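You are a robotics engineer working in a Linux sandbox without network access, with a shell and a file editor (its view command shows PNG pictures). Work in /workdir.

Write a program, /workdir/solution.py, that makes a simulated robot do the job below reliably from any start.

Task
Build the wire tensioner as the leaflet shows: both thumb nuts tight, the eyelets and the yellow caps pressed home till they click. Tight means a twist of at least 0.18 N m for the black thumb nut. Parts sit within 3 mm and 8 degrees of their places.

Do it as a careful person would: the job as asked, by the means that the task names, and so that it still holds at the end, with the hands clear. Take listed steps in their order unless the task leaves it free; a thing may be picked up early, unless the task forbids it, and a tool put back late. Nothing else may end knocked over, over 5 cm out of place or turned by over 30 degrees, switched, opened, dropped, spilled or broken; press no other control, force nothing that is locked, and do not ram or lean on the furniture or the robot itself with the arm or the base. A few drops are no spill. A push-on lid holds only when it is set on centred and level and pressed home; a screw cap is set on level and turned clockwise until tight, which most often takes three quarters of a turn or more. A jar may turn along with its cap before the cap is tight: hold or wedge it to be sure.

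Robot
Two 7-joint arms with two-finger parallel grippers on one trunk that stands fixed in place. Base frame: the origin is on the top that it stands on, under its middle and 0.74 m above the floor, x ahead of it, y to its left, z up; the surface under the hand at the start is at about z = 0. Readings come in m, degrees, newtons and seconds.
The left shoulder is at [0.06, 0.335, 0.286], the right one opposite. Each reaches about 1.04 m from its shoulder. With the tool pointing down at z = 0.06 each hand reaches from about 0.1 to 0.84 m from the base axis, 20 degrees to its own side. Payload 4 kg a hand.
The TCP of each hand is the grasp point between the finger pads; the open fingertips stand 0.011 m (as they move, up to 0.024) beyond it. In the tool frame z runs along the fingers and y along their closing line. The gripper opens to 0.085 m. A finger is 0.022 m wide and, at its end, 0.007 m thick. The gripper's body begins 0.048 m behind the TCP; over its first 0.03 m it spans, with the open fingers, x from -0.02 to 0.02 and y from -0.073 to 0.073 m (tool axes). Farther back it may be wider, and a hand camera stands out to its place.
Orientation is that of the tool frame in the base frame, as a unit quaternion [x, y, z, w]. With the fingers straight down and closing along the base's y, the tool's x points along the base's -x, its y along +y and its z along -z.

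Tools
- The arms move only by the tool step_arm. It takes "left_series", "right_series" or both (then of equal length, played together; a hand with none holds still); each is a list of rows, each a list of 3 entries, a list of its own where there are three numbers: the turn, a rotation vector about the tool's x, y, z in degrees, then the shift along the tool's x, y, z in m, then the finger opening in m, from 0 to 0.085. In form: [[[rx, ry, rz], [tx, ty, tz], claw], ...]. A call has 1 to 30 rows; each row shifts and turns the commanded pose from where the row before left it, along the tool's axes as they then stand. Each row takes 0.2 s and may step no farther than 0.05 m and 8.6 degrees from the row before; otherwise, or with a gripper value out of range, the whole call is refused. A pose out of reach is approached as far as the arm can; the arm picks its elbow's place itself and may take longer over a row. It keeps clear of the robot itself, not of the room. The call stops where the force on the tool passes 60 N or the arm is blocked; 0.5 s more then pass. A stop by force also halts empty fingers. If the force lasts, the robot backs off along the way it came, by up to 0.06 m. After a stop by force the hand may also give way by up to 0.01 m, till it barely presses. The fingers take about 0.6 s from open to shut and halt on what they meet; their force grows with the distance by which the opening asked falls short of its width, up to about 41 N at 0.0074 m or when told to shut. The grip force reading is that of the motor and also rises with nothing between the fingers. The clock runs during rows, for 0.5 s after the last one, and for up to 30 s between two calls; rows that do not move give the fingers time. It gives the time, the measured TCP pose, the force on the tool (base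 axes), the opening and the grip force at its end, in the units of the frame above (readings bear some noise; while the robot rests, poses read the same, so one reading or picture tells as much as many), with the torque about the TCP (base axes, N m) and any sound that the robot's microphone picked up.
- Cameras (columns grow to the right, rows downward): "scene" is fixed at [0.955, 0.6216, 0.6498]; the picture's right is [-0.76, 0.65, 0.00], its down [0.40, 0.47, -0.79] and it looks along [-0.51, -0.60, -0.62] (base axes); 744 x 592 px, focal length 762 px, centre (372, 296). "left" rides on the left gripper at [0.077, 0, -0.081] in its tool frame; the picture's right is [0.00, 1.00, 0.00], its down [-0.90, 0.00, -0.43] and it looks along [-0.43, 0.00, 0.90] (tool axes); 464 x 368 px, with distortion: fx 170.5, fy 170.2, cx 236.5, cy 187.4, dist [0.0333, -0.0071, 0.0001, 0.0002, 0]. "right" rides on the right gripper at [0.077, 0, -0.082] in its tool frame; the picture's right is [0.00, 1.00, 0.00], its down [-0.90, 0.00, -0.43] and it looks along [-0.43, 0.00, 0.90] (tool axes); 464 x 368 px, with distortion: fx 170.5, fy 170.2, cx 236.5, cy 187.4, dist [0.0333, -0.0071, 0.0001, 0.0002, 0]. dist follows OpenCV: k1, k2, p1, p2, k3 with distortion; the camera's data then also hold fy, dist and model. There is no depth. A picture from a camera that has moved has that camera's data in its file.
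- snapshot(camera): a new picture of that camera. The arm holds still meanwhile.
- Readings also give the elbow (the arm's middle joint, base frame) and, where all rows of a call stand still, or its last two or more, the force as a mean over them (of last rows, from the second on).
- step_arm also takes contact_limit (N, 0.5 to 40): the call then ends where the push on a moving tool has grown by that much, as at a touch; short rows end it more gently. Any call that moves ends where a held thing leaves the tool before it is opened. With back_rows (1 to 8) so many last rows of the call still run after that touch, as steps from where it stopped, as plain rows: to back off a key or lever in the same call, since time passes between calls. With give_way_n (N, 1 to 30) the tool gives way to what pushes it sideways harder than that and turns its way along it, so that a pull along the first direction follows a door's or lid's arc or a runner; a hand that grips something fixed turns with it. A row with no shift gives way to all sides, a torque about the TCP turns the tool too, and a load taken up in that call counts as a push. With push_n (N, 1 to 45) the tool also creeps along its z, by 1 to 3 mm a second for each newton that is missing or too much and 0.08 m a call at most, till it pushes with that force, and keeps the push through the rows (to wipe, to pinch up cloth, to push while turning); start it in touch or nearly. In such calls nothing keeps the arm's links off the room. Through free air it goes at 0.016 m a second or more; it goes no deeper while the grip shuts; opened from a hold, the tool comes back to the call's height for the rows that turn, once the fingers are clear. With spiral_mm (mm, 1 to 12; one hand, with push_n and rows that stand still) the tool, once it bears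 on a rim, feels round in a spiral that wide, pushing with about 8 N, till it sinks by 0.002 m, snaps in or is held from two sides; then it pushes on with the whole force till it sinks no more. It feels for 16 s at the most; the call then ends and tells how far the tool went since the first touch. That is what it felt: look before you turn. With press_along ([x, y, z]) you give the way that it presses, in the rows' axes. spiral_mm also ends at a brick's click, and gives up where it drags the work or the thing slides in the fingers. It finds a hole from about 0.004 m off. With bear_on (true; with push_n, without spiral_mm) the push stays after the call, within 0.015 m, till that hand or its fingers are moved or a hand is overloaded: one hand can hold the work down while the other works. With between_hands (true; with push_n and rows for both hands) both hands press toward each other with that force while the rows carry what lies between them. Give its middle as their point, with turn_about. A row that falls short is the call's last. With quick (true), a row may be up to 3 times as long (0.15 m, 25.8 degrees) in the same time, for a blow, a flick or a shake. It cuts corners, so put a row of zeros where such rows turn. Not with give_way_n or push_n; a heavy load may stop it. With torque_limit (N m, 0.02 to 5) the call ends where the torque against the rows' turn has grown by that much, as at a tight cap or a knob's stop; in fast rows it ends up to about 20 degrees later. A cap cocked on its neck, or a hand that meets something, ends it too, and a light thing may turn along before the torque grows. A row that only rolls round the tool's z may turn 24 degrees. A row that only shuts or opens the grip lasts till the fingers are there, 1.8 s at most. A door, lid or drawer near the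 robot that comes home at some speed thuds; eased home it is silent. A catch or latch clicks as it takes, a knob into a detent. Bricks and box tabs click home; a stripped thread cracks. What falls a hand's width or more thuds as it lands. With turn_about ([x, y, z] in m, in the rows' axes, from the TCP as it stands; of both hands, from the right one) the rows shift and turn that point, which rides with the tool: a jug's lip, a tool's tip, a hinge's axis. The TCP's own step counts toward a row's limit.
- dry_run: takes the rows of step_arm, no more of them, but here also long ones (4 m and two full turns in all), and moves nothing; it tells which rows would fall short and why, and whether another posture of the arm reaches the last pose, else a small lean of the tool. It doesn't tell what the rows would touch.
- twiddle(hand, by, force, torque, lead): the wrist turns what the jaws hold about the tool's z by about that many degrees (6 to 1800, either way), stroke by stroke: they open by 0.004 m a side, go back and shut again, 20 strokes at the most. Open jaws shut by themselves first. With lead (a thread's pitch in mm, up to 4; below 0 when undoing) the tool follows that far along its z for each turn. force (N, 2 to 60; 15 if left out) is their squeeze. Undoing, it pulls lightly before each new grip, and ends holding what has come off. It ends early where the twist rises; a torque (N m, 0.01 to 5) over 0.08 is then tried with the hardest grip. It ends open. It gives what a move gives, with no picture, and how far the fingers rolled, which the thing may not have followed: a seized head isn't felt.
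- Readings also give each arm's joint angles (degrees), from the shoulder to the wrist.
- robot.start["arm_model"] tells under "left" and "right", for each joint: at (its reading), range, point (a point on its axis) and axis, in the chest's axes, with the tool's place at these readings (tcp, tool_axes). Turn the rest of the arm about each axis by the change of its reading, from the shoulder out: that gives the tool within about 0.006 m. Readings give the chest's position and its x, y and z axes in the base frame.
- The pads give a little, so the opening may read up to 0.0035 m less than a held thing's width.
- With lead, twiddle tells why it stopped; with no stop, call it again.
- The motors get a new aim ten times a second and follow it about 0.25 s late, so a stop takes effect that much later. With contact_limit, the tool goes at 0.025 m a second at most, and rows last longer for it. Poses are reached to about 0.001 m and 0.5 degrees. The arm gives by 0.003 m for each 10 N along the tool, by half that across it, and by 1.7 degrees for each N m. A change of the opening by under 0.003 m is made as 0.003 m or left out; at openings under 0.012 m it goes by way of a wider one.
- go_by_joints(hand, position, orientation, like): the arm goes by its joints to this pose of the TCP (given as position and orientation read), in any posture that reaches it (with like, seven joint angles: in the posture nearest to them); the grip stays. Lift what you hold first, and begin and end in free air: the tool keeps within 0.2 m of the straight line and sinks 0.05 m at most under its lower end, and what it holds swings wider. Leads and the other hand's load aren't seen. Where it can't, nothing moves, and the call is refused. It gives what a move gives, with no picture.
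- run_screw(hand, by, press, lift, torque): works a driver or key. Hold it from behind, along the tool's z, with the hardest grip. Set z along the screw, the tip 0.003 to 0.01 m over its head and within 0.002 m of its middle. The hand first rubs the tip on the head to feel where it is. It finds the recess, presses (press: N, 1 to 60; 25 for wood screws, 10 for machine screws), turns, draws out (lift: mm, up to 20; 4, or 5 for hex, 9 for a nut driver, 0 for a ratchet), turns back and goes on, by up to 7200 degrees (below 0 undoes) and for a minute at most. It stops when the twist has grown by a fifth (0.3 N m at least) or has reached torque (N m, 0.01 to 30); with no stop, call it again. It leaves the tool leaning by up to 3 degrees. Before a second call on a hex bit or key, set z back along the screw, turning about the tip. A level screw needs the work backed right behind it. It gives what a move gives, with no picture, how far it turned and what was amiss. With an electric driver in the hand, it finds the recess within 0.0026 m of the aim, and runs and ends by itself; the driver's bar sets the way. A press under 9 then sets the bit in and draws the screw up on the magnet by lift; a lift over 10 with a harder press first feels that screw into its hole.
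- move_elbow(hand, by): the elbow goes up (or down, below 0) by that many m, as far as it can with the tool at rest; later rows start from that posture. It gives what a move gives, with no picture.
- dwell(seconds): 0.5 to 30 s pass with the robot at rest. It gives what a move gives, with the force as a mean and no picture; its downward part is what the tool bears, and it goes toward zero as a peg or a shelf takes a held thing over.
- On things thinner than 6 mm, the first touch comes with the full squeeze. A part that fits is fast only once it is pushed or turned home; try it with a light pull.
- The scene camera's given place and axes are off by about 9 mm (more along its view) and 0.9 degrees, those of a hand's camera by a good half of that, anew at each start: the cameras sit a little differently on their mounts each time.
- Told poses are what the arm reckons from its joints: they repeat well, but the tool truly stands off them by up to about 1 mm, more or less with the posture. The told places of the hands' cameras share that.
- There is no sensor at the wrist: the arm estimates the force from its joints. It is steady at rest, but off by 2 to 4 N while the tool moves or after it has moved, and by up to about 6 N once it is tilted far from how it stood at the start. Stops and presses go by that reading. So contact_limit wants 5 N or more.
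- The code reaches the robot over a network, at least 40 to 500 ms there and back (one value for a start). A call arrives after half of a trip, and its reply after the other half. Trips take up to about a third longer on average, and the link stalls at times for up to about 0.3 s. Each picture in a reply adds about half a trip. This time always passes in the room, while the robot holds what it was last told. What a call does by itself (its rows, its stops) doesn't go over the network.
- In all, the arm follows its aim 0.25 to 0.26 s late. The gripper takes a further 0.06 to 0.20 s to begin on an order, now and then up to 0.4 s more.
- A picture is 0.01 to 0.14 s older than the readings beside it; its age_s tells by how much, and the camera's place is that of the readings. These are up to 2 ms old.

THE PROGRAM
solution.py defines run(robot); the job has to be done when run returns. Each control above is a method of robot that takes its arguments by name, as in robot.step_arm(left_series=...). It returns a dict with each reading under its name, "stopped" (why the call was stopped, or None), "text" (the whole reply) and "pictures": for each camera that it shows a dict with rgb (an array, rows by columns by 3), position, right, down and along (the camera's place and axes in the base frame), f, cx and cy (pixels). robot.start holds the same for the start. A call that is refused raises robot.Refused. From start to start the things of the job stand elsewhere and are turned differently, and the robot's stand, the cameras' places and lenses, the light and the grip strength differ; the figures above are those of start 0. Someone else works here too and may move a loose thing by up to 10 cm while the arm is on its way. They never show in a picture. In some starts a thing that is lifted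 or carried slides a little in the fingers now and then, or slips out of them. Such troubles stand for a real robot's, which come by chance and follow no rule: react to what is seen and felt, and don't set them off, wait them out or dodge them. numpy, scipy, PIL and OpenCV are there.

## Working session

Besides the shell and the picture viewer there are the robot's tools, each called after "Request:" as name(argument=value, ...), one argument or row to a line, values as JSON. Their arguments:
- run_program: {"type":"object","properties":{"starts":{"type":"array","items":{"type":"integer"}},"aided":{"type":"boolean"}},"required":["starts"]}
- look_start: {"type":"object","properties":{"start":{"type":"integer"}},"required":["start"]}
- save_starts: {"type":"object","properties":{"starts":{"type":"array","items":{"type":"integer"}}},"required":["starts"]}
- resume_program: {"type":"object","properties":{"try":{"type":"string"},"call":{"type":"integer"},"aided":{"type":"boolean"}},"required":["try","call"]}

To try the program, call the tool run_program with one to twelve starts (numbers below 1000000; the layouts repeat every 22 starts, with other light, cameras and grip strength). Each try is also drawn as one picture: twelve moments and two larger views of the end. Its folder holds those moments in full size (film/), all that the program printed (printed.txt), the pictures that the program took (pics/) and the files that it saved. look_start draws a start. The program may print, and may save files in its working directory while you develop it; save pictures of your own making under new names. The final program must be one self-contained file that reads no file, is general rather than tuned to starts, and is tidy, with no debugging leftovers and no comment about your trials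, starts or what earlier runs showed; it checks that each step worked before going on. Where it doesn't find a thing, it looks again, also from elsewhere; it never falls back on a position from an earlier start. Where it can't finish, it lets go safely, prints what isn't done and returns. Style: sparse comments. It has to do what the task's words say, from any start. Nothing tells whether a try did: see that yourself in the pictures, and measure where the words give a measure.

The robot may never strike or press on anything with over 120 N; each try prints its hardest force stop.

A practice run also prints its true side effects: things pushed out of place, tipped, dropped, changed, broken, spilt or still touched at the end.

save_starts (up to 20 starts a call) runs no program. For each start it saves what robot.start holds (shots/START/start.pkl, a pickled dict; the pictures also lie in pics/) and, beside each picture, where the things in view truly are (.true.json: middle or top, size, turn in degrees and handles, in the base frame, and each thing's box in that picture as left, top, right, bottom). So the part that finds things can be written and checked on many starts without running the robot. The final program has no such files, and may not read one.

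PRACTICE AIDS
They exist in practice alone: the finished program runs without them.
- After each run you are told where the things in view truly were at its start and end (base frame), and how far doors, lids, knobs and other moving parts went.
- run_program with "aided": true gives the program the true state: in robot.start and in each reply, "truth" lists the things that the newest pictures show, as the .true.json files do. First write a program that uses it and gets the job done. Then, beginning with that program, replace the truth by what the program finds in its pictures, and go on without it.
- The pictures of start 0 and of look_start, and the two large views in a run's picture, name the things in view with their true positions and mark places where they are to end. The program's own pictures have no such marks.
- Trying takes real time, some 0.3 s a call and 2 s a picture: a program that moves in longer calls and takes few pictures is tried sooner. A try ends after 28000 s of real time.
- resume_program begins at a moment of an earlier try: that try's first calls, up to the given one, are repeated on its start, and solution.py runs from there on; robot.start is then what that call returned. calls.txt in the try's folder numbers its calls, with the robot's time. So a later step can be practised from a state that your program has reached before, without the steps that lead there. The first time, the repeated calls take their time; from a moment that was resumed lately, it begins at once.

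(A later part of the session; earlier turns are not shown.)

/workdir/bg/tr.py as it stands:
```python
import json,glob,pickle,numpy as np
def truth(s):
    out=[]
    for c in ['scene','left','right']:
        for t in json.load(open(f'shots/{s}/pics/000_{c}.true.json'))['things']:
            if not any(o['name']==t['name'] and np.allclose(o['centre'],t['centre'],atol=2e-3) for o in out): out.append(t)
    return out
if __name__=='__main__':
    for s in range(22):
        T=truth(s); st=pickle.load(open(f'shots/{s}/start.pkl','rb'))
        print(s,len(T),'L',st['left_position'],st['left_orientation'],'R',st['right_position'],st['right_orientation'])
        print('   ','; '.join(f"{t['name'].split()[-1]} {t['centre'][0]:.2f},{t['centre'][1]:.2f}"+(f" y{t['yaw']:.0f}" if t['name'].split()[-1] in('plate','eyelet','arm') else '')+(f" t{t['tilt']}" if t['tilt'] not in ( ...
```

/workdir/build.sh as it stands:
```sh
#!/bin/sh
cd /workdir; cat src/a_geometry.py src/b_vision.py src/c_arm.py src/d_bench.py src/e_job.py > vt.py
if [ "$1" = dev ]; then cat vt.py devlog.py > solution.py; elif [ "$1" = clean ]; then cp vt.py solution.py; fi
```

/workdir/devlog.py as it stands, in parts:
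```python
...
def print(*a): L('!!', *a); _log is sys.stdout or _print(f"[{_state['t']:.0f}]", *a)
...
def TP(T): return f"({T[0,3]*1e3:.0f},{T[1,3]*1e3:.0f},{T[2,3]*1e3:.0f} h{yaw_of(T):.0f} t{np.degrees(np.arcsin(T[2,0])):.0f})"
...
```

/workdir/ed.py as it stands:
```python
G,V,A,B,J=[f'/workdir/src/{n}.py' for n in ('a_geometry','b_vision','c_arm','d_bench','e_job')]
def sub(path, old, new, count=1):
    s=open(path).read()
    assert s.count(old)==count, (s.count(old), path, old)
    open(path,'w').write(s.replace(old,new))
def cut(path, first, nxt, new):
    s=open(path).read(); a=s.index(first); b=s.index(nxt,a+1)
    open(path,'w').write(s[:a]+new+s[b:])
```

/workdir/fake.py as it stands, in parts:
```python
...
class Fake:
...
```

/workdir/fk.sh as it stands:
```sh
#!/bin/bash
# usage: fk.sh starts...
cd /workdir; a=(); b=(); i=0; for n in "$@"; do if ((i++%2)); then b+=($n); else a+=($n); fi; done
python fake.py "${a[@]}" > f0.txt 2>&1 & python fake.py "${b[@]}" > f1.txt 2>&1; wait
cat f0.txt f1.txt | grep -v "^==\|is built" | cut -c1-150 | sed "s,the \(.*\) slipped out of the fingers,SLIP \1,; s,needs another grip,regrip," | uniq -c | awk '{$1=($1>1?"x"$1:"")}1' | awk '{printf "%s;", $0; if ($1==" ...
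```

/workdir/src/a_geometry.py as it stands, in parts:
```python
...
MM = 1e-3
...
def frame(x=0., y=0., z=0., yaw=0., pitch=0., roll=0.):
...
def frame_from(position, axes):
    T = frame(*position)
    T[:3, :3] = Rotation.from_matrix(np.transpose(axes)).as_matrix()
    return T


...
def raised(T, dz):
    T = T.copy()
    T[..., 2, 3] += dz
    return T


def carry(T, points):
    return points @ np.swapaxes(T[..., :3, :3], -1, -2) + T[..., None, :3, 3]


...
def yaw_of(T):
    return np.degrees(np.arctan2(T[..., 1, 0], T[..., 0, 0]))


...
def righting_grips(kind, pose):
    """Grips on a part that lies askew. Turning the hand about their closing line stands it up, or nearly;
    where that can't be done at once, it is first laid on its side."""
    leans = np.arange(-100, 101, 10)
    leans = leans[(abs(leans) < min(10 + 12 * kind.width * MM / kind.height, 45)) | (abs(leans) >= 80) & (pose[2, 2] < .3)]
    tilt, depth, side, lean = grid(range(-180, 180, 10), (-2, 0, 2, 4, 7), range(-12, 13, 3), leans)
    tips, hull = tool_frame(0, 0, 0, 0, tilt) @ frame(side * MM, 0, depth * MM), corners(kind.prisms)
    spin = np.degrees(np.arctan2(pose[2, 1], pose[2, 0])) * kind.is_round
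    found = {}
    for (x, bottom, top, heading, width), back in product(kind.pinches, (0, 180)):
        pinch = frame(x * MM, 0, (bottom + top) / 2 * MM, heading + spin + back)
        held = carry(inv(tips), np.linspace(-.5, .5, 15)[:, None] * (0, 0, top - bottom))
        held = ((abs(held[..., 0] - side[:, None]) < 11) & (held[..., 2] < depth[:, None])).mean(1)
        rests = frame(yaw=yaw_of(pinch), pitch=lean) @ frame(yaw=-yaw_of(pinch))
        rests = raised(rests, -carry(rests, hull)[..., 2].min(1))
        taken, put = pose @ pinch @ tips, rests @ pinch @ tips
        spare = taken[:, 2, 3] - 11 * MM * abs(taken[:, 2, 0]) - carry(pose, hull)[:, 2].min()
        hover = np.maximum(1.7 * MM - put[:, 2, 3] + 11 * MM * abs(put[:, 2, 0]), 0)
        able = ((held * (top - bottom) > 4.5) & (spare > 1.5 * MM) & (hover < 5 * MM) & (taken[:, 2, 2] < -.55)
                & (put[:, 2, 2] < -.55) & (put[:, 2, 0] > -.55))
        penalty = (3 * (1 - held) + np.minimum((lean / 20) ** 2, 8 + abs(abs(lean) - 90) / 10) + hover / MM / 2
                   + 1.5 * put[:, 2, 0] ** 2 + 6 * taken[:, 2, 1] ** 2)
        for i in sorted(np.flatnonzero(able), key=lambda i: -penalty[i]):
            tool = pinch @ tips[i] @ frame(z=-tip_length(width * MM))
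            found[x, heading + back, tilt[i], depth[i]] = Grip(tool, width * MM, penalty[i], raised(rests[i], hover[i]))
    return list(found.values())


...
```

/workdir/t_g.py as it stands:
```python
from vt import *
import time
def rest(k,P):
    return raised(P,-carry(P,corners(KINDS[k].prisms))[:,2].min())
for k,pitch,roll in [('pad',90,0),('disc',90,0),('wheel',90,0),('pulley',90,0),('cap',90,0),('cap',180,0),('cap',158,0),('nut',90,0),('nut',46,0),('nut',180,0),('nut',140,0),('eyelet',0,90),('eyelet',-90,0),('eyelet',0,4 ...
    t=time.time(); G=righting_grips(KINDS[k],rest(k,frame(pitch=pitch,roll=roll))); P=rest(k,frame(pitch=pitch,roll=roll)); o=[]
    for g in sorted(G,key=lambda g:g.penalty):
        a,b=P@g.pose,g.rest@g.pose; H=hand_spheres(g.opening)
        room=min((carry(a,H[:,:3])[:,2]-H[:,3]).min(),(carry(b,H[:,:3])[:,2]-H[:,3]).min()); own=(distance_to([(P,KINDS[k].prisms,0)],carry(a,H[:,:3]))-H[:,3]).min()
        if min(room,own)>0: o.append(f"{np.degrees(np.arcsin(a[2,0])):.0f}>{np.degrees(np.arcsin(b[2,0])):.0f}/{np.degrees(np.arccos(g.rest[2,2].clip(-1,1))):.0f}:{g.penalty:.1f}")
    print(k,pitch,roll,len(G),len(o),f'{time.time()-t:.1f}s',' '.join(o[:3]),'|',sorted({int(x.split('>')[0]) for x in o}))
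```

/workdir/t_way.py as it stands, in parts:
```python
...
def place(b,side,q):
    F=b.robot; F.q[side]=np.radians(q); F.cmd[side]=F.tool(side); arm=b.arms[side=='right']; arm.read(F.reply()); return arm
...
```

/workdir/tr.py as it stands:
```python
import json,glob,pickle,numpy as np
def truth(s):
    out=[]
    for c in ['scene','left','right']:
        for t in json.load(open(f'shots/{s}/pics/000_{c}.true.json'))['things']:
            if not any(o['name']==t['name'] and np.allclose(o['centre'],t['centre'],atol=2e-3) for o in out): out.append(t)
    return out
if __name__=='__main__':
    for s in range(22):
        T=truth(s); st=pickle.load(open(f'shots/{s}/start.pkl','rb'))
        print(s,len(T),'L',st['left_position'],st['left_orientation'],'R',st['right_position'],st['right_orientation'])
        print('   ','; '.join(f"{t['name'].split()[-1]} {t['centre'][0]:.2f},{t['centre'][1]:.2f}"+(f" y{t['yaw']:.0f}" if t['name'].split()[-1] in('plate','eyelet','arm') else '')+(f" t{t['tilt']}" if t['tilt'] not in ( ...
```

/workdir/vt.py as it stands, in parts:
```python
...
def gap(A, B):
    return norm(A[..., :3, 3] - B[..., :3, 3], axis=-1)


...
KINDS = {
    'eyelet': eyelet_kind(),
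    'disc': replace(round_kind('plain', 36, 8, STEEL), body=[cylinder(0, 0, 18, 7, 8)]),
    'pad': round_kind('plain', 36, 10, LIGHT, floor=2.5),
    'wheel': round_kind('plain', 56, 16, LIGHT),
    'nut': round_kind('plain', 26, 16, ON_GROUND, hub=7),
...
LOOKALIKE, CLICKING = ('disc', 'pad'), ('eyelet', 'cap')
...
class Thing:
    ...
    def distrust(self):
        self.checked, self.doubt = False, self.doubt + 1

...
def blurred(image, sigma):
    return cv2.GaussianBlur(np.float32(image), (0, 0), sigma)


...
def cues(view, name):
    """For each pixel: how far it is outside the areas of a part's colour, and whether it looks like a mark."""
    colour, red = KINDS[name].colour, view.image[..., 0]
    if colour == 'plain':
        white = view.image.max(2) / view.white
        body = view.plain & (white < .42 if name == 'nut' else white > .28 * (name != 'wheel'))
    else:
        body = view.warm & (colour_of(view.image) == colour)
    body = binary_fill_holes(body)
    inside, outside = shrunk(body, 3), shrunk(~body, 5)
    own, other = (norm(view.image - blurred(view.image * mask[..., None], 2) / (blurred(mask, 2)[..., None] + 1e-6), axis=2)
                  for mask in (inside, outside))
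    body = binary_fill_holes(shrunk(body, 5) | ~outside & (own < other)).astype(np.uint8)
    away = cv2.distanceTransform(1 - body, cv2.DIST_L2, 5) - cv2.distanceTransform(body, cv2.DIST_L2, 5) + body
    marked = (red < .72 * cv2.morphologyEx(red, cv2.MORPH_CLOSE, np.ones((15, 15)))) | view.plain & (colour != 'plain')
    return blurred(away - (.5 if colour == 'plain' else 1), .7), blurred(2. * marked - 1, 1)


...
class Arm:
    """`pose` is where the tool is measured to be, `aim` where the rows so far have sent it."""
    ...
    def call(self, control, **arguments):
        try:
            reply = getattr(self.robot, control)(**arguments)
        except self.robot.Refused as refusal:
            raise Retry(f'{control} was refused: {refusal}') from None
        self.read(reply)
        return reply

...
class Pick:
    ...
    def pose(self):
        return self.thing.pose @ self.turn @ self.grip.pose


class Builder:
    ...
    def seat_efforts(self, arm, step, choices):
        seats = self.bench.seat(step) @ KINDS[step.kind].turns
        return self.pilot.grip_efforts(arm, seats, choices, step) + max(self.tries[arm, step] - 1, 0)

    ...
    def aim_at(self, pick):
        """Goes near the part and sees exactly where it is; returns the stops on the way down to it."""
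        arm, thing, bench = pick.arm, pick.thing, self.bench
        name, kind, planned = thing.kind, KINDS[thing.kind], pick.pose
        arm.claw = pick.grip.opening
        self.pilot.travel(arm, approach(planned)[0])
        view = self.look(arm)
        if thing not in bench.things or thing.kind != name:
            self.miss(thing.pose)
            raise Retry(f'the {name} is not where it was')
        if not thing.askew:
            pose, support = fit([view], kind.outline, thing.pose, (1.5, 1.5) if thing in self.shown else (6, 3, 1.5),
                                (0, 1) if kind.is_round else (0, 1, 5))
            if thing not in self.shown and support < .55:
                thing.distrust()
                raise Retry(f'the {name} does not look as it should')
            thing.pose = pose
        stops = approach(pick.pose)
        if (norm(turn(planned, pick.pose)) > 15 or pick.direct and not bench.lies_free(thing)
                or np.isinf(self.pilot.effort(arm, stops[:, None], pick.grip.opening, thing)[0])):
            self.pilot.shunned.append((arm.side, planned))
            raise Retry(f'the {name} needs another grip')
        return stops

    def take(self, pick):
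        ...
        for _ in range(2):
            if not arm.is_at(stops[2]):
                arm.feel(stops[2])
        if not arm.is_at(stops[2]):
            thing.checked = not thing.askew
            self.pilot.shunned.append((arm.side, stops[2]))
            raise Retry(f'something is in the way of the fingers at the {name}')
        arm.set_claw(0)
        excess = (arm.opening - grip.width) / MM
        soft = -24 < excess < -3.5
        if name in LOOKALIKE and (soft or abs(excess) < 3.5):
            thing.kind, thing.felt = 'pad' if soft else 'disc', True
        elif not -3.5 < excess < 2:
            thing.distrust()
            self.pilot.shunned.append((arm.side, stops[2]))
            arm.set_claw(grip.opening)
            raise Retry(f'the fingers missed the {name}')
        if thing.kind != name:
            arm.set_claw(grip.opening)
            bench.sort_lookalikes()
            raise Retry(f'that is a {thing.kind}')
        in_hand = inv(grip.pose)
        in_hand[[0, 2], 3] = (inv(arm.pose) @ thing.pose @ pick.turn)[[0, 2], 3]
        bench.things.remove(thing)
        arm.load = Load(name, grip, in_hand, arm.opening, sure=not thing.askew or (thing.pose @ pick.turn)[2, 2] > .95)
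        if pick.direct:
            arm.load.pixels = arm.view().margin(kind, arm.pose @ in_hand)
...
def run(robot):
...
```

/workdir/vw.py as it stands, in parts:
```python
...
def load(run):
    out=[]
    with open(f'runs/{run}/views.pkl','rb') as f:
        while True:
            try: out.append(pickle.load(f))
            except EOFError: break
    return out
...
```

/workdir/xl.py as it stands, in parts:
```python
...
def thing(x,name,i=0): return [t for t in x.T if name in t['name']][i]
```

```bash
cd /workdir; cat > x3.py <<'E'

# ---- experiment: let parts fall on the way
_rng = None; _drops = Counter()
_play = Arm.play
def _dropping(arm, poses, **options):
    global _rng
    _rng = _rng or np.random.default_rng(int(abs(arm.chain.zero).sum() * 1e4))
    where = [s.name for s in traceback.extract_stack()[-12:]]
    if arm.load and 'fly' in where and 'look_down' in where and len(poses) > 3:
        kind = arm.load.kind
        if _drops[kind] < (2 if kind == 'cap' else 1) and _rng.random() < {'cap': .5, 'lever': .6, 'wheel': .6, 'disc': .2, 'pad': .3}.get(kind, .4):
            _drops[kind] += 1
            k = int(_rng.integers(2, min(len(poses), 29)))
            rows = arm.rows(poses[:k + 1])
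            for row in rows[max(k - 2, 0):]: row[2] = min(arm.load.opening + .02, .085)
            arm.call('step_arm', **{arm.side + '_series': rows})
            print('* dropped the', kind, TP(arm.pose))
            return _play(arm, [arm.pose] * 3)
    return _play(arm, poses, **options)
Arm.play = _dropping
E
time TROUBLE=.001 DROP=.05 timeout 560 ./fk.sh 2 3 6 7 8 9 | cut -c1-700
```

```text
 * lies 90; SLIP eyelet; * on the plate; * lies 90; SLIP eyelet; * lies 90; * on the plate; * lies 90; SLIP pulley; RESULT 2 ok t 1103 calls 522 pics 109 cpu 61 [];
 * go_by_joints;x2 SLIP eyelet; SLIP disc; * lies 90; SLIP wheel; SLIP pulley; * lies 180; SLIP cap; * lies 90; RESULT 6 ok t 1247 calls 602 pics 134 cpu 58 [];
 * go_by_joints; SLIP eyelet; * on the plate; SLIP eyelet; * lies 90; SLIP pad; * on the plate; * lies 90; SLIP pad; * on the plate; * lies 90; SLIP disc; * lies 90; SLIP wheel; * lies 90; SLIP lever; * lies 90; SLIP pulley; RESULT 8 ok t 1462 calls 731 pics 163 cpu 80 [];
 /workdir/vt.py:749: RuntimeWarning: invalid value encountered in matmul; state -= np.linalg.solve(pull @ terms + stiffness, pull @ errors[..., None] + stiffness @ state); * go_by_joints;x2 SLIP eyelet; * on the plate; * lies 90; SLIP pad; found no pad that can be taken and fitted; the pad is not where it was; * lies 90; SLIP lever; the fingers missed the lever; RESULT 3 ok t 1199 calls 580 pics 135 cpu 69 [];
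 * go_by_joints; * lies 90;x2 SLIP eyelet; * lies 90; SLIP pad; * on the plate; SLIP disc; SLIP wheel; * lies 90; SLIP lever;x23 found no lever that can be taken and fitted; not done: dancer arm, pulley on the plate, pulley on the dancer arm, cap over the plate pulley, cap on the pivot, cap on the dancer arm; RESULT 7 FAILED t 1595 calls 827 pics 303 cpu 167 [];
 * go_by_joints; SLIP eyelet; * on the plate; * lies 90; SLIP eyelet; * lies 90; SLIP pad; SLIP disc; SLIP wheel; RESULT 9 ok t 1208 calls 568 pics 121 cpu 51 [];
real	4m47.099s
user	7m56.206s
sys	0m15.202s
```

```bash
cd /workdir; (LOG=1 TROUBLE=.001 DROP=.05 timeout 110 python fake.py 7 > l2.txt 2>&1 &) ; LOG=1 TROUBLE=.001 DROP=.05 timeout 110 python fake.py 3 > l3.txt 2>&1; sleep 30; grep -v "flew\|move_elbow\|feel\|STEP" l3.txt | grep -A17 "on the plate" | cut -c1-150 | head -18;  grep -v "flew\|move_elbow\|feel\|STEP" l3.txt | grep -B3 -A10 "lever slipped" | cut -c1-150; echo; grep -v "flew\|move_elbow\|feel\|STEP" l2.txt | grep -B3 -A12 "lever slipped" | cut -c1-150; grep BEAR l2.txt l3.txt | cut -c1-80
```

```text
   * on the plate
   * lies 90
   * at [260.  30.  30.]
[194 305s] !! the pad slipped out of the fingers
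[194 305s]     let go, part at (429.6,19.6,86.0 y37.6)
[195 306s]   search for pad 0
[203 317s]   examined pad -> pad (264.1,29.9,29.9 y88.8) askew tilt 90 doubt 0 []
[203 317s] !! found no pad that can be taken and fitted
[214 331s]   located 4 (295.0,0.0,0.0 y-90.0) [-5.7  1.9 -2. ] [-0.4   0.06  0.2 ]
[214 331s]   search for pad 0
[224 346s]   examined pad -> pad (255.9,255.0,0.0 y0.0)  tilt 0 doubt 0 []
[224 346s]   pick right pad (255.9,255.0,0.0 y0.0) (256,255,25 h75 t0) aside e4.0 s1.00 w0.67
[226 350s] !! the pad is not where it was
[226 350s]   search for pad 0
[239 370s]   examined pad -> pad (264.0,30.2,30.3 y-90.1) askew tilt 90 doubt 0 []
[239 370s]   pick right pad (264.0,30.2,30.3 y-90.1) (268,30,53 h-0 t-0) aside e5.9 s1.00 w0.94
[246 384s]   took (264.0,30.2,30.3 y-90.1) s1.00 op 25.0 in hand [0. 0. 0.]
[252 397s]     let go, part at (449.9,50.0,11.7 y-23.7)
[404 961s]   took (180.0,-301.0,0.0 y99.0) s0.79 op 15.9 in hand [0.1 0.  0. ]
   * lies 90
   * at [ 213. -279.   10.]
[405 962s] !! the lever slipped out of the fingers
[405 962s]     let go, part at (217.1,-293.5,72.3 y96.6)
[406 963s]   search for lever 0
[414 973s]   examined lever -> lever (218.0,-278.3,10.0 y-89.7) askew tilt 87 doubt 0 []
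[414 973s]   pick left lever (218.0,-278.3,10.0 y-89.7) (193,-321,29 h-0 t-13) aside e6.7 s1.00 w0.79
[420 984s] !! the fingers missed the lever
[427 997s]   examined lever -> lever (207.4,-278.6,9.4 y90.2) askew tilt 84 doubt 1 []
[427 997s]   pick left lever (207.4,-278.6,9.4 y90.2) (243,-235,29 h-0 t-24) aside e0.6 s1.00 w0.79
[433 1007s]   took (207.4,-278.6,9.4 y90.2) s1.00 op 5.9 in hand [0.1 0.  0.1]
[439 1020s]     let go, part at (475.0,-199.9,2.4 y-15.0)
[443 1023s]   aside (527,-173,108 h-105 t50)

[445 1031s]   took (325.1,-0.0,0.0 y-90.0) s0.80 op 15.9 in hand [-0.   0.  -0.1]
   * lies 90
   * at [580.  63.  10.]
[446 1034s] !! the lever slipped out of the fingers
[446 1034s]     let go, part at (485.1,142.4,91.0 y-98.5)
[447 1035s]   search for lever 0
[455 1045s]   examined lever -> lever (579.5,57.2,9.9 y172.8) askew tilt 91 doubt 0 []
[455 1045s] !! found no lever that can be taken and fitted
[465 1059s]   located 4 (445.0,216.0,0.0 y-45.0) [-0.1  1.8 -1.1] [-0.02  0.03  0.02]
[471 1068s]   examined lever -> lever (579.6,57.0,10.0 y172.3) askew tilt 89 doubt 0 []
[471 1068s] !! found no lever that can be taken and fitted
[481 1082s]   located 4 (445.0,216.0,0.0 y-45.0) [-0.1  1.8 -1.1] [-0.02  0.03  0.02]
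[487 1091s]   examined lever -> lever (579.5,57.0,10.2 y172.3) askew tilt 92 doubt 0 []
[487 1091s] !! found no lever that can be taken and fitted
[497 1105s]   located 4 (445.0,216.0,0.0 y-45.0) [-0.1  1.8 -1.1] [-0.02  0.03  0.02]
[503 1115s]   examined lever -> lever (579.6,57.0,10.1 y172.2) askew tilt 90 doubt 0 []
l2.txt:[26 59s] BEARINGS (540.8,-223.8,0.0 y-93.0) disc 799,205; pad 724,114; nu
l3.txt:[25 57s] BEARINGS (569.1,-74.9,0.0 y2.4) eyelet 519,-241; eyelet 420,62; 
```

```bash
cd /workdir; cat > t_dbg.py <<'E'
import os,sys; os.environ['DROP']='.05'
from fake import *
from vt import *
f=Builder.picks
def picks(s,step):
    r=list(f(s,step))
    if not r:
        print([(t.kind,t.colour,(t.middle*1e3).round().tolist(),t.checked,t.askew,(t.prisms[0][2:4]*2e3).round().tolist()) for t in s.bench.things if gap(t.pose,s.bench.plate)<.2 or t.kind in LOOKALIKE])
        print([s.seat_efforts(a,step,KINDS[step.kind].fitting).min() for a in s.arms]); sys.exit()
    return r
Builder.picks=picks
run(Fake(3,.001))
E
python t_dbg.py 2>&1 | tail -4
```

```text
   * lies 90
the pad slipped out of the fingers
[('pulley', 'pink', [419.0, -11.0, 6.0], True, False, [0.0, 0.0]), ('cap', 'yellow', [396.0, -128.0, 7.0], True, False, [0.0, 0.0]), ('disc', 'plain', [256.0, 255.0, 4.0], True, False, [0.0, 0.0]), ('nut', 'plain', [157.0, 100.0, 8.0], True, False, [0.0, 0.0]), ('nut', 'plain', [139.0, -4.0, 8.0], True, False, [0.0, 0.0]), ('pad', 'plain', [259.0, 30.0, 30.0], True, True, [0.0, 0.0])]
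[np.float64(2.7718869733541767), np.float64(0.853676188709433)]
```

```bash
cd /workdir; cat > e9.py <<'E'
from ed import *
cut(G,"    spin = np.degrees(np.arctan2(pose[2, 1]","        taken, put =",'''    upward = np.degrees(np.arctan2(pose[2, 1], pose[2, 0]))
    pinches = [(frame(x * MM, 0, (bottom + top) / 2 * MM, heading + upward * kind.is_round), top - bottom, width, 0)
               for x, bottom, top, heading, width in kind.pinches]
    if abs(pose[2, 2]) < .5:
        by_faces = frame(z=kind.height / 2, yaw=upward if kind.is_round else 90 * round(upward / 90), pitch=90) @ frame(yaw=90)
        pinches.append((by_faces, kind.width, kind.height / MM, 9))
    found = {}
    for (n, (pinch, length, width, dislike)), back in product(enumerate(pinches), (0, 180)):
        pinch = pinch @ frame(yaw=back)
        line = carry(inv(tips), np.linspace(-.5, .5, 15)[:, None] * (0, 0, length * MM)) / MM
        held = ((abs(line[..., 0]) < 11) & (line[..., 2] < 0)).mean(1)
        rests = frame(yaw=yaw_of(pinch), pitch=lean) @ frame_from((0, 0, 0), pinch[:3, :3])
        rests = raised(rests, -carry(rests, hull)[..., 2].min(1))
''')
sub(G,"(held * (top - bottom) > 4.5)","(held * length > 4.5)")
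sub(G,"penalty = (3 * (1 - held) +","penalty = (dislike + 3 * (1 - held) +")
sub(G,"found[x, heading + back, tilt[i], depth[i]]","found[n, back, tilt[i], depth[i]]")
sub(G,"where that can't be done at once, it is first laid on its side.","where that can't be done at once, it is first put down on its side in a free place.")
sub(V,"return blurred(away - (","return blurred(away.clip(-50, 50) - (")
cut(J,"        excess = (arm.opening - grip.width) / MM","            thing.distrust()\n            self.pilot",'''        soft = name in LOOKALIKE and grip.width / 3 < arm.opening < grip.width - 3.5 * MM
        if not (soft or -3.5 * MM < arm.opening - grip.width < 2 * MM):
''')
sub(J,"        if thing.kind != name:\n            arm.set_claw","        if name in LOOKALIKE and grip.width > 2 * kind.height:\n            thing.kind, thing.felt = 'pad' if soft else 'disc', True\n        if thing.kind != name:\n            arm.set_claw")
E
python e9.py && ./build.sh dev; python t_g.py | cut -c1-100 | head -18 | paste - - ; TROUBLE=.001 DROP=.05 timeout 500 ./fk.sh 3 7 | cut -c1-700
```

```text
pad 90 0 194 188 0.6s 50>-30/10:0.6 -40>40/10:0.9 -30>50/10:1.2 | [-50, -40, -30, -20, -10, 0, 10, 2	disc 90 0 173 168 0.5s 50>-30/10:0.9 50>-30/10:1.2 -40>40/10:1.3 | [-50, -40, -30, -20, -10, 0, 10, 
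wheel 90 0 201 201 0.5s 50>-30/10:0.6 -50>30/10:0.6 -40>40/10:0.9 | [-50, -40, -30, -20, -10, 0, 10,	pulley 90 0 194 186 0.5s -40>40/10:0.9 50>-30/10:1.1 -30>50/10:1.3 | [-50, -40, -30, -20, -10, 0, 10
cap 90 0 184 170 0.3s 50>-20/20:2.2 50>-30/10:2.4 50>-20/20:2.6 | [-40, -30, -20, -10, 0, 10, 20, 30	cap 180 0 16 12 0.1s 50>-30/100:11.5 50>-30/100:11.5 50>-30/100:11.6 | [-40, -30, 50]
cap 158 0 31 27 0.1s 48>-20/90:8.8 48>-10/100:9.4 -48>10/100:9.4 | [-48, -38, -28, -18, -8, 28, 38, 	nut 90 0 178 165 0.4s 50>-30/10:0.6 -40>40/10:0.9 -30>50/10:1.1 | [-40, -30, -20, -10, 0, 10, 20, 30
nut 46 0 52 48 0.1s 46>0/0:0.0 -46>0/0:0.0 36>-10/0:0.0 | [-46, -36, -26, -16, -6, -4, 4, 6, 14, 16,	nut 180 0 8 6 0.2s 50>-30/100:10.0 50>-30/100:10.0 -40>40/100:11.5 | [-40, -30, 50]
nut 140 0 39 36 0.2s 50>0/90:8.0 50>0/90:8.0 50>0/90:8.0 | [-40, -30, -20, -10, 0, 10, 20, 30, 40, 5	eyelet 0 90 173 160 0.4s 40>-30/20:1.6 -40>30/20:1.6 50>-20/20:1.6 | [-40, -30, -20, -10, 0, 10, 20,
eyelet -90 0 194 188 0.5s -40>40/10:1.1 50>-30/10:1.3 -30>50/10:1.3 | [-50, -40, -30, -20, -10, 0, 1	eyelet 0 40 126 51 0.2s 40>0/0:0.0 -40>0/0:0.0 50>10/0:0.0 | [-40, -30, -20, -10, 0, 10, 20, 30, 40,
lever 0 90 194 167 1.1s 50>-30/10:0.6 50>-30/10:1.0 -40>40/10:1.1 | [-40, -30, -20, -10, 0, 10, 20, 	lever 19 0 277 274 0.6s -9>0/10:0.2 -9>0/10:0.2 -29>-0/10:0.2 | [-49, -46, -41, -39, -37, -31, -29, 
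lever 0 20 228 84 0.5s 20>0/0:0.0 -20>0/0:0.0 30>10/0:0.0 | [-50, -40, -30, -20, -10, 0, 10, 20, 30,	lever 10 180 84 72 0.8s -50>30/90:8.4 -50>30/90:8.4 -50>30/90:8.4 | [-50, -40, -30, -20, 40, 50]
 * go_by_joints;x2 SLIP eyelet; * on the plate; * lies 90; SLIP pad; the fingers missed the pad; * lies 90;x3 the fingers missed the pad; * lies 90; SLIP lever; * lies 90; the fingers missed the lever;x2 * lies 90; SLIP cap; RESULT 3 ok t 1316 calls 656 pics 148 cpu 86 [(338, 'dropped', 'pad', 23), (348, 'right', 'plate', -3)];
 * go_by_joints; * lies 90;x2 SLIP eyelet; * lies 90; SLIP pad; * on the plate; SLIP disc; SLIP wheel; * lies 90; SLIP lever; * lies 90; * go_by_joints; SLIP pulley; SLIP cap; RESULT 7 ok t 1366 calls 684 pics 155 cpu 98 [];
```

```bash
cd /workdir; cat vt.py devlog.py x3.py > solution.py
```

```text
(no output)
```

Request:
run_program(
  starts=[127,128,129,130,131,112,126,118,123,124,111,116],
  aided=true,
)

```text
start 127: the program ran to its end; ended at 748 s after 675 calls; force stops 0; side effects: none; picture: runs/037_start127/film.png
truly, at the start (base frame, m): tensioner plate middle [0.536, -0.167, 0.029], turned -143.0 degrees; steel pressure disc middle [0.546, 0.024, 0.004], turned 108.0 degrees; white wiper pad middle [0.404, 0.071, 0.005], turned 28.0 degrees; white wiper pad middle [0.295, -0.236, 0.005], turned -167.0 degrees; steel pressure disc middle [0.343, 0.112, 0.004], turned 96.0 degrees; tension wheel middle [0.283, -0.11, 0.008], turned 4.0 degrees; orange dancer arm middle [0.758, -0.226, 0.016], turned 60.0 degrees; pink guide pulley middle [0.522, 0.151, 0.006], turned 154.0 degrees; pink guide pulley middle [0.837, -0.169, 0.006], turned 171.0 degrees; black thumb nut middle [0.45, 0.166, 0.008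], turned 101.0 degrees; black thumb nut middle [0.341, 0.056, 0.008], turned 68.0 degrees; yellow retaining cap middle [0.764, 0.203, 0.007], turned -177.0 degrees; yellow retaining cap middle [0.456, 0.064, 0.007], turned 73.0 degrees; yellow retaining cap middle [0.753, -0.122, 0.007], turned 79.0 degrees; red wire eyelet middle [0.622, 0.032, 0.007], turned -14.0 degrees; red wire eyelet middle [0.931, 0.083, 0.007], turned -90.0 degrees
truly, at the end (base frame, m): tensioner plate middle [0.536, -0.167, 0.029], turned -143.0 degrees; steel pressure disc middle [0.546, 0.024, 0.004], turned 108.0 degrees; white wiper pad middle [0.404, 0.071, 0.005], turned 28.0 degrees; white wiper pad middle [0.295, -0.236, 0.005], turned -167.0 degrees; steel pressure disc middle [0.343, 0.112, 0.004], turned 96.0 degrees; tension wheel middle [0.283, -0.11, 0.008], turned 4.0 degrees; orange dancer arm middle [0.758, -0.226, 0.016], turned 60.0 degrees; pink guide pulley middle [0.522, 0.151, 0.006], turned 154.0 degrees; pink guide pulley middle [0.837, -0.169, 0.006], turned 171.0 degrees; black thumb nut middle [0.45, 0.166, 0.008], turned 101.0 degrees; black thumb nut middle [0.341, 0.056, 0.008], turned 68.0 degrees; yellow retaining cap middle [0.764, 0.203, 0.007], turned -177.0 degrees; yellow retaining cap middle [0.456, 0.064, 0.007], turned 73.0 degrees; yellow retaining cap middle [0.753, -0.122, 0.007], turned 79.0 degrees; red wire eyelet middle [0.622, 0.032, 0.007], turned -14.0 degrees; red wire eyelet middle [0.62, -0.059, 0.023], turned -143.0 degrees
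[144] found no eyelet that can be taken and fitted
[169] found no eyelet that can be taken and fitted
[209] found no eyelet that can be taken and fitted
[234] found no eyelet that can be taken and fitted
[257] found no eyelet that can be taken and fitted
[282] found no eyelet that can be taken and fitted
[306] found no eyelet that can be taken and fitted
[330] found no eyelet that can be taken and fitted
[356] found no eyelet that can be taken and fitted
[379] found no eyelet that can be taken and fitted
[406] found no eyelet that can be taken and fitted
[432] found no eyelet that can be taken and fitted
[458] found no eyelet that can be taken and fitted
[485] found no eyelet that can be taken and fitted
[511] found no eyelet that can be taken and fitted
[536] found no eyelet that can be taken and fitted
[562] found no eyelet that can be taken and fitted
[589] found no eyelet that can be taken and fitted
[616] found no eyelet that can be taken and fitted
[642] found no eyelet that can be taken and fitted
[667] found no eyelet that can be taken and fitted
[692] found no eyelet that can be taken and fitted
[717] found no eyelet that can be taken and fitted
[744] found no eyelet that can be taken and fitted
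[748] not done: eyelet in the OUT slot, lower steel disc, lower pad, upper pad, upper steel disc, tension wheel, thumb nut over the discs, thumb nut over the wheel, dancer arm, pulley on the plate, pulley on the dancer arm, cap over the plate pulley, cap on the pivot, cap on the dancer arm

start 128: the program ran to its end; ended at 1467 s after 916 calls; force stops 0; side effects: none; picture: runs/037_start128/film.png
truly, at the start (base frame, m): tensioner plate middle [0.295, 0.05, 0.029], turned -90.0 degrees; steel pressure disc middle [0.522, 0.102, 0.004], turned -90.0 degrees; white wiper pad middle [0.372, 0.384, 0.005], turned -122.0 degrees; white wiper pad middle [0.16, 0.336, 0.005], turned 121.0 degrees; steel pressure disc middle [0.176, 0.232, 0.004], turned 110.0 degrees; tension wheel middle [0.456, 0.286, 0.008], turned 33.0 degrees; orange dancer arm middle [0.18, -0.301, 0.016], turned 103.0 degrees; pink guide pulley middle [0.099, -0.056, 0.006], turned 5.0 degrees; pink guide pulley middle [0.148, 0.046, 0.006], turned 135.0 degrees; black thumb nut middle [0.217, 0.405, 0.008], turned 113.0 degrees; black thumb nut middle [0.072, 0.101, 0.008], turned 150.0 degrees; yellow retaining cap middle [0.184, 0.092, 0.007], turned -178.0 degrees; yellow retaining cap middle [0.195, -0.202, 0.007], turned -1.0 degrees; yellow retaining cap middle [0.454, -0.173, 0.007], turned -78.0 degrees; red wire eyelet middle [0.456, 0.016, 0.011], turned 0.0 degrees; red wire eyelet middle [0.339, -0.145, 0.007], turned 40.0 degrees
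truly, at the end (base frame, m): tensioner plate middle [0.294, 0.051, 0.029], turned -90.0 degrees; steel pressure disc middle [0.259, 0.126, 0.046], turned -75.0 degrees; tension wheel middle [0.324, 0.063, 0.022], turned 93.0 degrees; orange dancer arm middle [0.305, -0.034, 0.028], turned -146.0 degrees; pink guide pulley middle [0.252, 0.021, 0.02], turned 34.0 degrees; pink guide pulley middle [0.269, -0.058, 0.029], turned -67.0 degrees; black thumb nut middle [0.324, 0.063, 0.039], turned 11.0 degrees; black thumb nut middle [0.259, 0.126, 0.058], turned 31.0 degrees; yellow retaining cap middle [0.252, 0.021, 0.033], turned -179.0 degrees; yellow retaining cap middle [0.269, -0.058, 0.042], turned 162.0 degrees; yellow retaining cap middle [0.339, -0.011, 0.029], turned -125.0 degrees; red wire eyelet middle [0.344, -0.081, 0.023], turned -90.0 degrees; red wire eyelet middle [0.259, 0.183, 0.023], turned -90.0 degrees
[168] the eyelet in the OUT slot does not go on
[269] that is a disc
[701] the nut has slid in the fingers
[1007] the pulley needs another grip
[1037] * dropped the pulley (252,23,123 h60 t0)
[1039] the pulley slipped out of the fingers
[1055] the pulley on the plate has not stayed on
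[1131] found no pulley that can be taken and fitted
[1230] * dropped the cap (323,-57,131 h-54 t0)
[1232] the cap slipped out of the fingers
[1243] * dropped the cap (252,-12,179 h-62 t0)
[1245] the cap slipped out of the fingers
[1343] the cap is not where it was
[1467] the tensioner is built

start 129: the program ran to its end; ended at 1453 s after 826 calls; force stops 0; side effects: none; picture: runs/037_start129/film.png
truly, at the start (base frame, m): tensioner plate middle [0.55, -0.055, 0.029], turned 0.0 degrees; steel pressure disc middle [0.23, -0.048, 0.004], turned -11.0 degrees; white wiper pad middle [0.416, 0.071, 0.005], turned -152.0 degrees; white wiper pad middle [0.366, 0.159, 0.005], turned -78.0 degrees; steel pressure disc middle [0.423, -0.189, 0.004], turned -167.0 degrees; tension wheel middle [0.525, 0.08, 0.008], turned 28.0 degrees; orange dancer arm middle [0.746, -0.09, 0.016], turned 99.0 degrees; pink guide pulley middle [0.566, -0.23, 0.006], turned -30.0 degrees; pink guide pulley middle [0.724, 0.16, 0.006], turned -161.0 degrees; black thumb nut middle [0.555, 0.182, 0.008], turned -23.0 degrees; black thumb nut middle [0.454, -0.276, 0.008], turned -1.0 degrees; yellow retaining cap middle [0.5, -0.209, 0.007], turned -72.0 degrees; yellow retaining cap middle [0.838, 0.05, 0.007], turned -40.0 degrees; yellow retaining cap middle [0.814, -0.226, 0.007], turned 12.0 degrees; red wire eyelet middle [0.81, -0.081, 0.007], turned 91.0 degrees; red wire eyelet middle [0.26, 0.03, 0.007], turned -159.0 degrees
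truly, at the end (base frame, m): tensioner plate middle [0.548, -0.054, 0.029], turned 0.0 degrees; steel pressure disc middle [0.473, -0.09, 0.046], turned 3.0 degrees; white wiper pad middle [0.474, -0.09, 0.037], turned -167.0 degrees; white wiper pad middle [0.474, -0.091, 0.027], turned -59.0 degrees; steel pressure disc middle [0.474, -0.091, 0.018], turned -151.0 degrees; tension wheel middle [0.537, -0.025, 0.022], turned 22.0 degrees; orange dancer arm middle [0.633, -0.043, 0.028], turned -56.0 degrees; pink guide pulley middle [0.579, -0.096, 0.02], turned -14.0 degrees; pink guide pulley middle [0.658, -0.078, 0.029], turned -156.0 degrees; black thumb nut middle [0.474, -0.09, 0.058], turned -92.0 degrees; black thumb nut middle [0.536, -0.024, 0.039], turned 29.0 degrees; yellow retaining cap middle [0.658, -0.079, 0.042], turned 151.0 degrees; yellow retaining cap middle [0.61, -0.009, 0.029], turned -148.0 degrees; yellow retaining cap middle [0.579, -0.096, 0.033], turned 104.0 degrees; red wire eyelet middle [0.68, -0.003, 0.023], turned -179.0 degrees; red wire eyelet middle [0.417, -0.09, 0.023], turned 0.0 degrees
[891] * dropped the lever (589,3,114 h-29 t-0)
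[892] the lever slipped out of the fingers
[1055] * dropped the cap (581,-99,132 h29 t-0)
[1058] the cap slipped out of the fingers
[1082] the cap over the plate pulley has not stayed on
[1181] * dropped the cap (562,-67,173 h32 t-0)
[1182] the cap slipped out of the fingers
[1453] the tensioner is built

start 130: the program ran to its end; ended at 1392 s after 949 calls; force stops 0; side effects: none; picture: runs/037_start130/film.png
truly, at the start (base frame, m): tensioner plate middle [0.45, -0.055, 0.029], turned 0.0 degrees; steel pressure disc middle [0.228, -0.14, 0.004], turned 66.0 degrees; white wiper pad middle [0.443, -0.234, 0.005], turned -29.0 degrees; white wiper pad middle [0.41, 0.099, 0.005], turned -2.0 degrees; steel pressure disc middle [0.332, 0.17, 0.004], turned 14.0 degrees; tension wheel middle [0.206, 0.021, 0.008], turned 131.0 degrees; orange dancer arm middle [0.67, -0.067, 0.016], turned -80.0 degrees; pink guide pulley middle [0.799, -0.22, 0.006], turned -7.0 degrees; pink guide pulley middle [0.831, -0.045, 0.006], turned 43.0 degrees; black thumb nut middle [0.334, 0.06, 0.008], turned 151.0 degrees; black thumb nut middle [0.399, 0.165, 0.008], turned 102.0 degrees; yellow retaining cap middle [0.605, 0.15, 0.007], turned 46.0 degrees; yellow retaining cap middle [0.684, 0.146, 0.007], turned 18.0 degrees; yellow retaining cap middle [0.485, 0.154, 0.007], turned 34.0 degrees; red wire eyelet middle [0.641, -0.209, 0.007], turned 153.0 degrees; red wire eyelet middle [0.732, -0.008, 0.007], turned 173.0 degrees
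truly, at the end (base frame, m): tensioner plate middle [0.448, -0.054, 0.029], turned 0.0 degrees; steel pressure disc middle [0.374, -0.089, 0.018], turned 49.0 degrees; white wiper pad middle [0.374, -0.089, 0.027], turned -2.0 degrees; white wiper pad middle [0.374, -0.089, 0.037], turned 6.0 degrees; steel pressure disc middle [0.373, -0.089, 0.046], turned 60.0 degrees; tension wheel middle [0.437, -0.024, 0.022], turned 121.0 degrees; orange dancer arm middle [0.533, -0.044, 0.028], turned -58.0 degrees; pink guide pulley middle [0.478, -0.096, 0.02], turned -89.0 degrees; pink guide pulley middle [0.556, -0.081, 0.029], turned -92.0 degrees; black thumb nut middle [0.437, -0.024, 0.039], turned 136.0 degrees; black thumb nut middle [0.373, -0.089, 0.058], turned 80.0 degrees; yellow retaining cap middle [0.556, -0.081, 0.042], turned -7.0 degrees; yellow retaining cap middle [0.478, -0.096, 0.033], turned -17.0 degrees; yellow retaining cap middle [0.511, -0.009, 0.029], turned 35.0 degrees; red wire eyelet middle [0.316, -0.088, 0.023], turned 0.0 degrees; red wire eyelet middle [0.581, -0.004, 0.023], turned 180.0 degrees
[198] the disc slipped out of the fingers
[215] the lower steel disc has not stayed on
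[287] * dropped the pad (390,-60,188 h-43 t0)
[290] the pad slipped out of the fingers
[388] * dropped the wheel (307,24,108 h54 t0)
[390] the wheel slipped out of the fingers
[900] * dropped the lever (523,-29,121 h125 t-0)
[902] the lever slipped out of the fingers
[916] the dancer arm has not stayed on
[981] the fingers missed the pulley
[1089] * dropped the pulley (558,-80,134 h-40 t-0)
[1090] the pulley slipped out of the fingers
[1106] the pulley on the dancer arm has not stayed on
[1211] * dropped the cap (513,-8,127 h-46 t-0)
[1214] the cap slipped out of the fingers
[1225] the cap on the pivot has not stayed on
[1293] * dropped the cap (555,-58,132 h33 t-1)
[1295] the cap slipped out of the fingers
[1392] the tensioner is built

start 131: the program ran to its end; ended at 1868 s after 1084 calls; force stops 0; side effects: none; picture: runs/037_start131/film.png
truly, at the start (base frame, m): tensioner plate middle [0.295, 0.05, 0.029], turned -90.0 degrees; steel pressure disc middle [0.195, 0.378, 0.004], turned -69.0 degrees; white wiper pad middle [0.407, 0.307, 0.005], turned -13.0 degrees; white wiper pad middle [0.442, 0.389, 0.005], turned -126.0 degrees; steel pressure disc middle [0.425, 0.196, 0.004], turned 89.0 degrees; tension wheel middle [0.508, -0.005, 0.008], turned -105.0 degrees; orange dancer arm middle [0.177, -0.149, 0.016], turned -21.0 degrees; pink guide pulley middle [0.158, 0.153, 0.006], turned 10.0 degrees; pink guide pulley middle [0.106, -0.023, 0.006], turned 132.0 degrees; black thumb nut middle [0.106, 0.181, 0.008], turned 14.0 degrees; black thumb nut middle [0.524, -0.135, 0.008], turned -3.0 degrees; yellow retaining cap middle [0.372, -0.296, 0.007], turned 118.0 degrees; yellow retaining cap middle [0.121, 0.035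, 0.007], turned 104.0 degrees; yellow retaining cap middle [0.487, -0.348, 0.007], turned 125.0 degrees; red wire eyelet middle [0.358, -0.184, 0.007], turned 75.0 degrees; leaflet middle [0.66, -0.004, 0.133], turned -92.0 degrees
truly, at the end (base frame, m): tensioner plate middle [0.295, 0.05, 0.029], turned -90.0 degrees; steel pressure disc middle [0.259, 0.125, 0.046], turned -41.0 degrees; white wiper pad middle [0.26, 0.125, 0.027], turned 33.0 degrees; white wiper pad middle [0.26, 0.125, 0.037], turned -176.0 degrees; steel pressure disc middle [0.26, 0.125, 0.018], turned -126.0 degrees; tension wheel middle [0.325, 0.062, 0.022], turned -75.0 degrees; orange dancer arm middle [0.306, -0.035, 0.028], turned -146.0 degrees; pink guide pulley middle [0.253, 0.02, 0.02], turned -6.0 degrees; pink guide pulley middle [0.27, -0.059, 0.029], turned 153.0 degrees; black thumb nut middle [0.325, 0.062, 0.039], turned -1.0 degrees; black thumb nut middle [0.26, 0.125, 0.058], turned -23.0 degrees; yellow retaining cap middle [0.253, 0.02, 0.033], turned 119.0 degrees; yellow retaining cap middle [0.34, -0.012, 0.029], turned 143.0 degrees; yellow retaining cap middle [0.269, -0.059, 0.042], turned 121.0 degrees; red wire eyelet middle [0.26, 0.182, 0.023], turned -90.0 degrees; red wire eyelet middle [0.345, -0.082, 0.023], turned 90.0 degrees
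[254] * dropped the disc (321,165,130 h62 t-0)
[256] the disc slipped out of the fingers
[561] * dropped the nut (210,149,174 h55 t-1)
[563] the nut slipped out of the fingers
[612] the nut has slid in the fingers
[970] the nut has slid in the fingers
[1250] * dropped the lever (256,-84,111 h-90 t-0)
[1252] the lever slipped out of the fingers
[1478] * dropped the cap (337,-12,128 h45 t0)
[1480] the cap slipped out of the fingers
[1496] the cap on the pivot has not stayed on
[1529] * dropped the cap (312,3,172 h45 t-0)
[1531] the cap slipped out of the fingers
[1867] the tensioner is built

start 112: the program ran to its end; ended at 1239 s after 729 calls; force stops 0; side effects: none; picture: runs/037_start112/film.png
truly, at the start (base frame, m): tensioner plate middle [0.55, -0.055, 0.029], turned 0.0 degrees; steel pressure disc middle [0.362, -0.029, 0.004], turned 167.0 degrees; white wiper pad middle [0.333, -0.107, 0.005], turned -15.0 degrees; white wiper pad middle [0.478, -0.179, 0.005], turned -100.0 degrees; steel pressure disc middle [0.475, -0.291, 0.004], turned -44.0 degrees; tension wheel middle [0.49, 0.145, 0.008], turned -153.0 degrees; orange dancer arm middle [0.735, 0.139, 0.016], turned 96.0 degrees; pink guide pulley middle [0.632, 0.173, 0.006], turned -111.0 degrees; pink guide pulley middle [0.831, 0.04, 0.006], turned -118.0 degrees; black thumb nut middle [0.314, 0.029, 0.008], turned 7.0 degrees; black thumb nut middle [0.259, 0.019, 0.008], turned 64.0 degrees; yellow retaining cap middle [0.601, -0.199, 0.007], turned 5.0 degrees; yellow retaining cap middle [0.534, 0.074, 0.007], turned 60.0 degrees; yellow retaining cap middle [0.756, -0.213, 0.007], turned 156.0 degrees; red wire eyelet middle [0.69, -0.19, 0.007],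 turned -171.0 degrees; red wire eyelet middle [0.786, -0.07, 0.007], turned -25.0 degrees
truly, at the end (base frame, m): tensioner plate middle [0.549, -0.055, 0.029], turned 0.0 degrees; steel pressure disc middle [0.474, -0.09, 0.018], turned 152.0 degrees; white wiper pad middle [0.474, -0.09, 0.037], turned 1.0 degrees; white wiper pad middle [0.475, -0.09, 0.027], turned -85.0 degrees; steel pressure disc middle [0.474, -0.09, 0.046], turned -28.0 degrees; tension wheel middle [0.537, -0.025, 0.022], turned 135.0 degrees; orange dancer arm middle [0.633, -0.044, 0.028], turned -58.0 degrees; pink guide pulley middle [0.579, -0.096, 0.02], turned -141.0 degrees; pink guide pulley middle [0.657, -0.08, 0.029], turned -115.0 degrees; black thumb nut middle [0.474, -0.09, 0.058], turned -55.0 degrees; black thumb nut middle [0.537, -0.025, 0.039], turned 38.0 degrees; yellow retaining cap middle [0.579, -0.097, 0.033], turned 21.0 degrees; yellow retaining cap middle [0.657, -0.081, 0.042], turned -46.0 degrees; yellow retaining cap middle [0.611, -0.009, 0.029], turned 174.0 degrees; red wire eyelet middle [0.681, -0.004, 0.023], turned 180.0 degrees; red wire eyelet middle [0.417, -0.09, 0.023], turned 1.0 degrees
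[256] the fingers missed the disc
[318] * dropped the disc (440,-193,126 h-54 t0)
[320] the disc slipped out of the fingers
[404] * dropped the wheel (537,-26,126 h30 t0)
[406] the wheel slipped out of the fingers
[424] the tension wheel has not stayed on
[1239] the tensioner is built

start 126: the program ran to its end; ended at 1983 s after 1303 calls; force stops 0; side effects: none; picture: runs/037_start126/film.png
truly, at the start (base frame, m): tensioner plate middle [0.452, 0.172, 0.029], turned -11.0 degrees; steel pressure disc middle [0.762, 0.155, 0.004], turned 45.0 degrees; white wiper pad middle [0.836, 0.183, 0.005], turned 11.0 degrees; white wiper pad middle [0.538, -0.032, 0.005], turned 71.0 degrees; steel pressure disc middle [0.437, -0.023, 0.004], turned 142.0 degrees; tension wheel middle [0.721, 0.012, 0.008], turned 88.0 degrees; orange dancer arm middle [0.075, 0.106, 0.016], turned -122.0 degrees; pink guide pulley middle [0.287, -0.034, 0.006], turned -131.0 degrees; pink guide pulley middle [0.149, 0.117, 0.006], turned 20.0 degrees; black thumb nut middle [0.515, -0.086, 0.008], turned 175.0 degrees; black thumb nut middle [0.743, -0.077, 0.008], turned -47.0 degrees; yellow retaining cap middle [0.397, -0.15, 0.007], turned 38.0 degrees; yellow retaining cap middle [0.273, 0.038, 0.007], turned 4.0 degrees; yellow retaining cap middle [0.204, -0.051, 0.007], turned 171.0 degrees; red wire eyelet middle [0.605, -0.111, 0.007], turned 47.0 degrees; red wire eyelet middle [0.607, 0.007, 0.007], turned 71.0 degrees
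truly, at the end (base frame, m): tensioner plate middle [0.451, 0.172, 0.029], turned -11.0 degrees; steel pressure disc middle [0.371, 0.152, 0.046], turned -26.0 degrees; white wiper pad middle [0.37, 0.151, 0.027], turned -75.0 degrees; white wiper pad middle [0.37, 0.151, 0.037], turned 169.0 degrees; steel pressure disc middle [0.371, 0.152, 0.018], turned 160.0 degrees; tension wheel middle [0.445, 0.203, 0.022], turned 47.0 degrees; orange dancer arm middle [0.536, 0.165, 0.028], turned -68.0 degrees; pink guide pulley middle [0.552, 0.124, 0.029], turned 164.0 degrees; pink guide pulley middle [0.473, 0.125, 0.02], turned -6.0 degrees; black thumb nut middle [0.445, 0.203, 0.039], turned -29.0 degrees; black thumb nut middle [0.371, 0.151, 0.058], turned 163.0 degrees; yellow retaining cap middle [0.473, 0.125, 0.033], turned 57.0 degrees; yellow retaining cap middle [0.552, 0.125, 0.042], turned -20.0 degrees; yellow retaining cap middle [0.521, 0.204, 0.029], turned -154.0 degrees; red wire eyelet middle [0.315, 0.162, 0.024], turned -11.0 degrees; red wire eyelet middle [0.59, 0.196, 0.023], turned -10.0 degrees
[82] * dropped the eyelet (431,126,157 h39 t13)
[84] the eyelet slipped out of the fingers
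[100] the eyelet needs another grip
[160] the eyelet needs another grip
[160] found no eyelet that can be taken and fitted
[182] found no eyelet that can be taken and fitted
[184] the plate is not to be seen
[184] the plate is not to be seen
[184] the plate is not to be seen
[322] * dropped the pad (402,131,141 h59 t0)
[325] the pad slipped out of the fingers
[447] that is a disc
[448] found no pad that can be taken and fitted
[632] * dropped the wheel (468,136,116 h46 t-1)
[634] the wheel slipped out of the fingers
[821] * dropped the nut (482,14,142 h42 t-0)
[823] the nut slipped out of the fingers
[1549] * dropped the lever (477,204,117 h105 t0)
[1550] the lever slipped out of the fingers
[1584] the free place is taken
[1587] the free place is taken
[1600] the free place is taken
[1611] the free place is taken
[1614] the free place is taken
[1625] the free place is taken
[1638] the free place is taken
[1643] the free place is taken
[1646] the free place is taken
[1651] the free place is taken
[1664] the free place is taken
[1679] the free place is taken
[1686] the free place is taken
[1696] the free place is taken
[1699] the free place is taken
[1711] the free place is taken
[1722] the free place is taken
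[1725] the lever slipped out of the fingers
[1745] the lever is not where it was
[1983] the tensioner is built

start 118: the program ran to its end; ended at 1437 s after 1117 calls; force stops 0; side effects: none; picture: runs/037_start118/film.png
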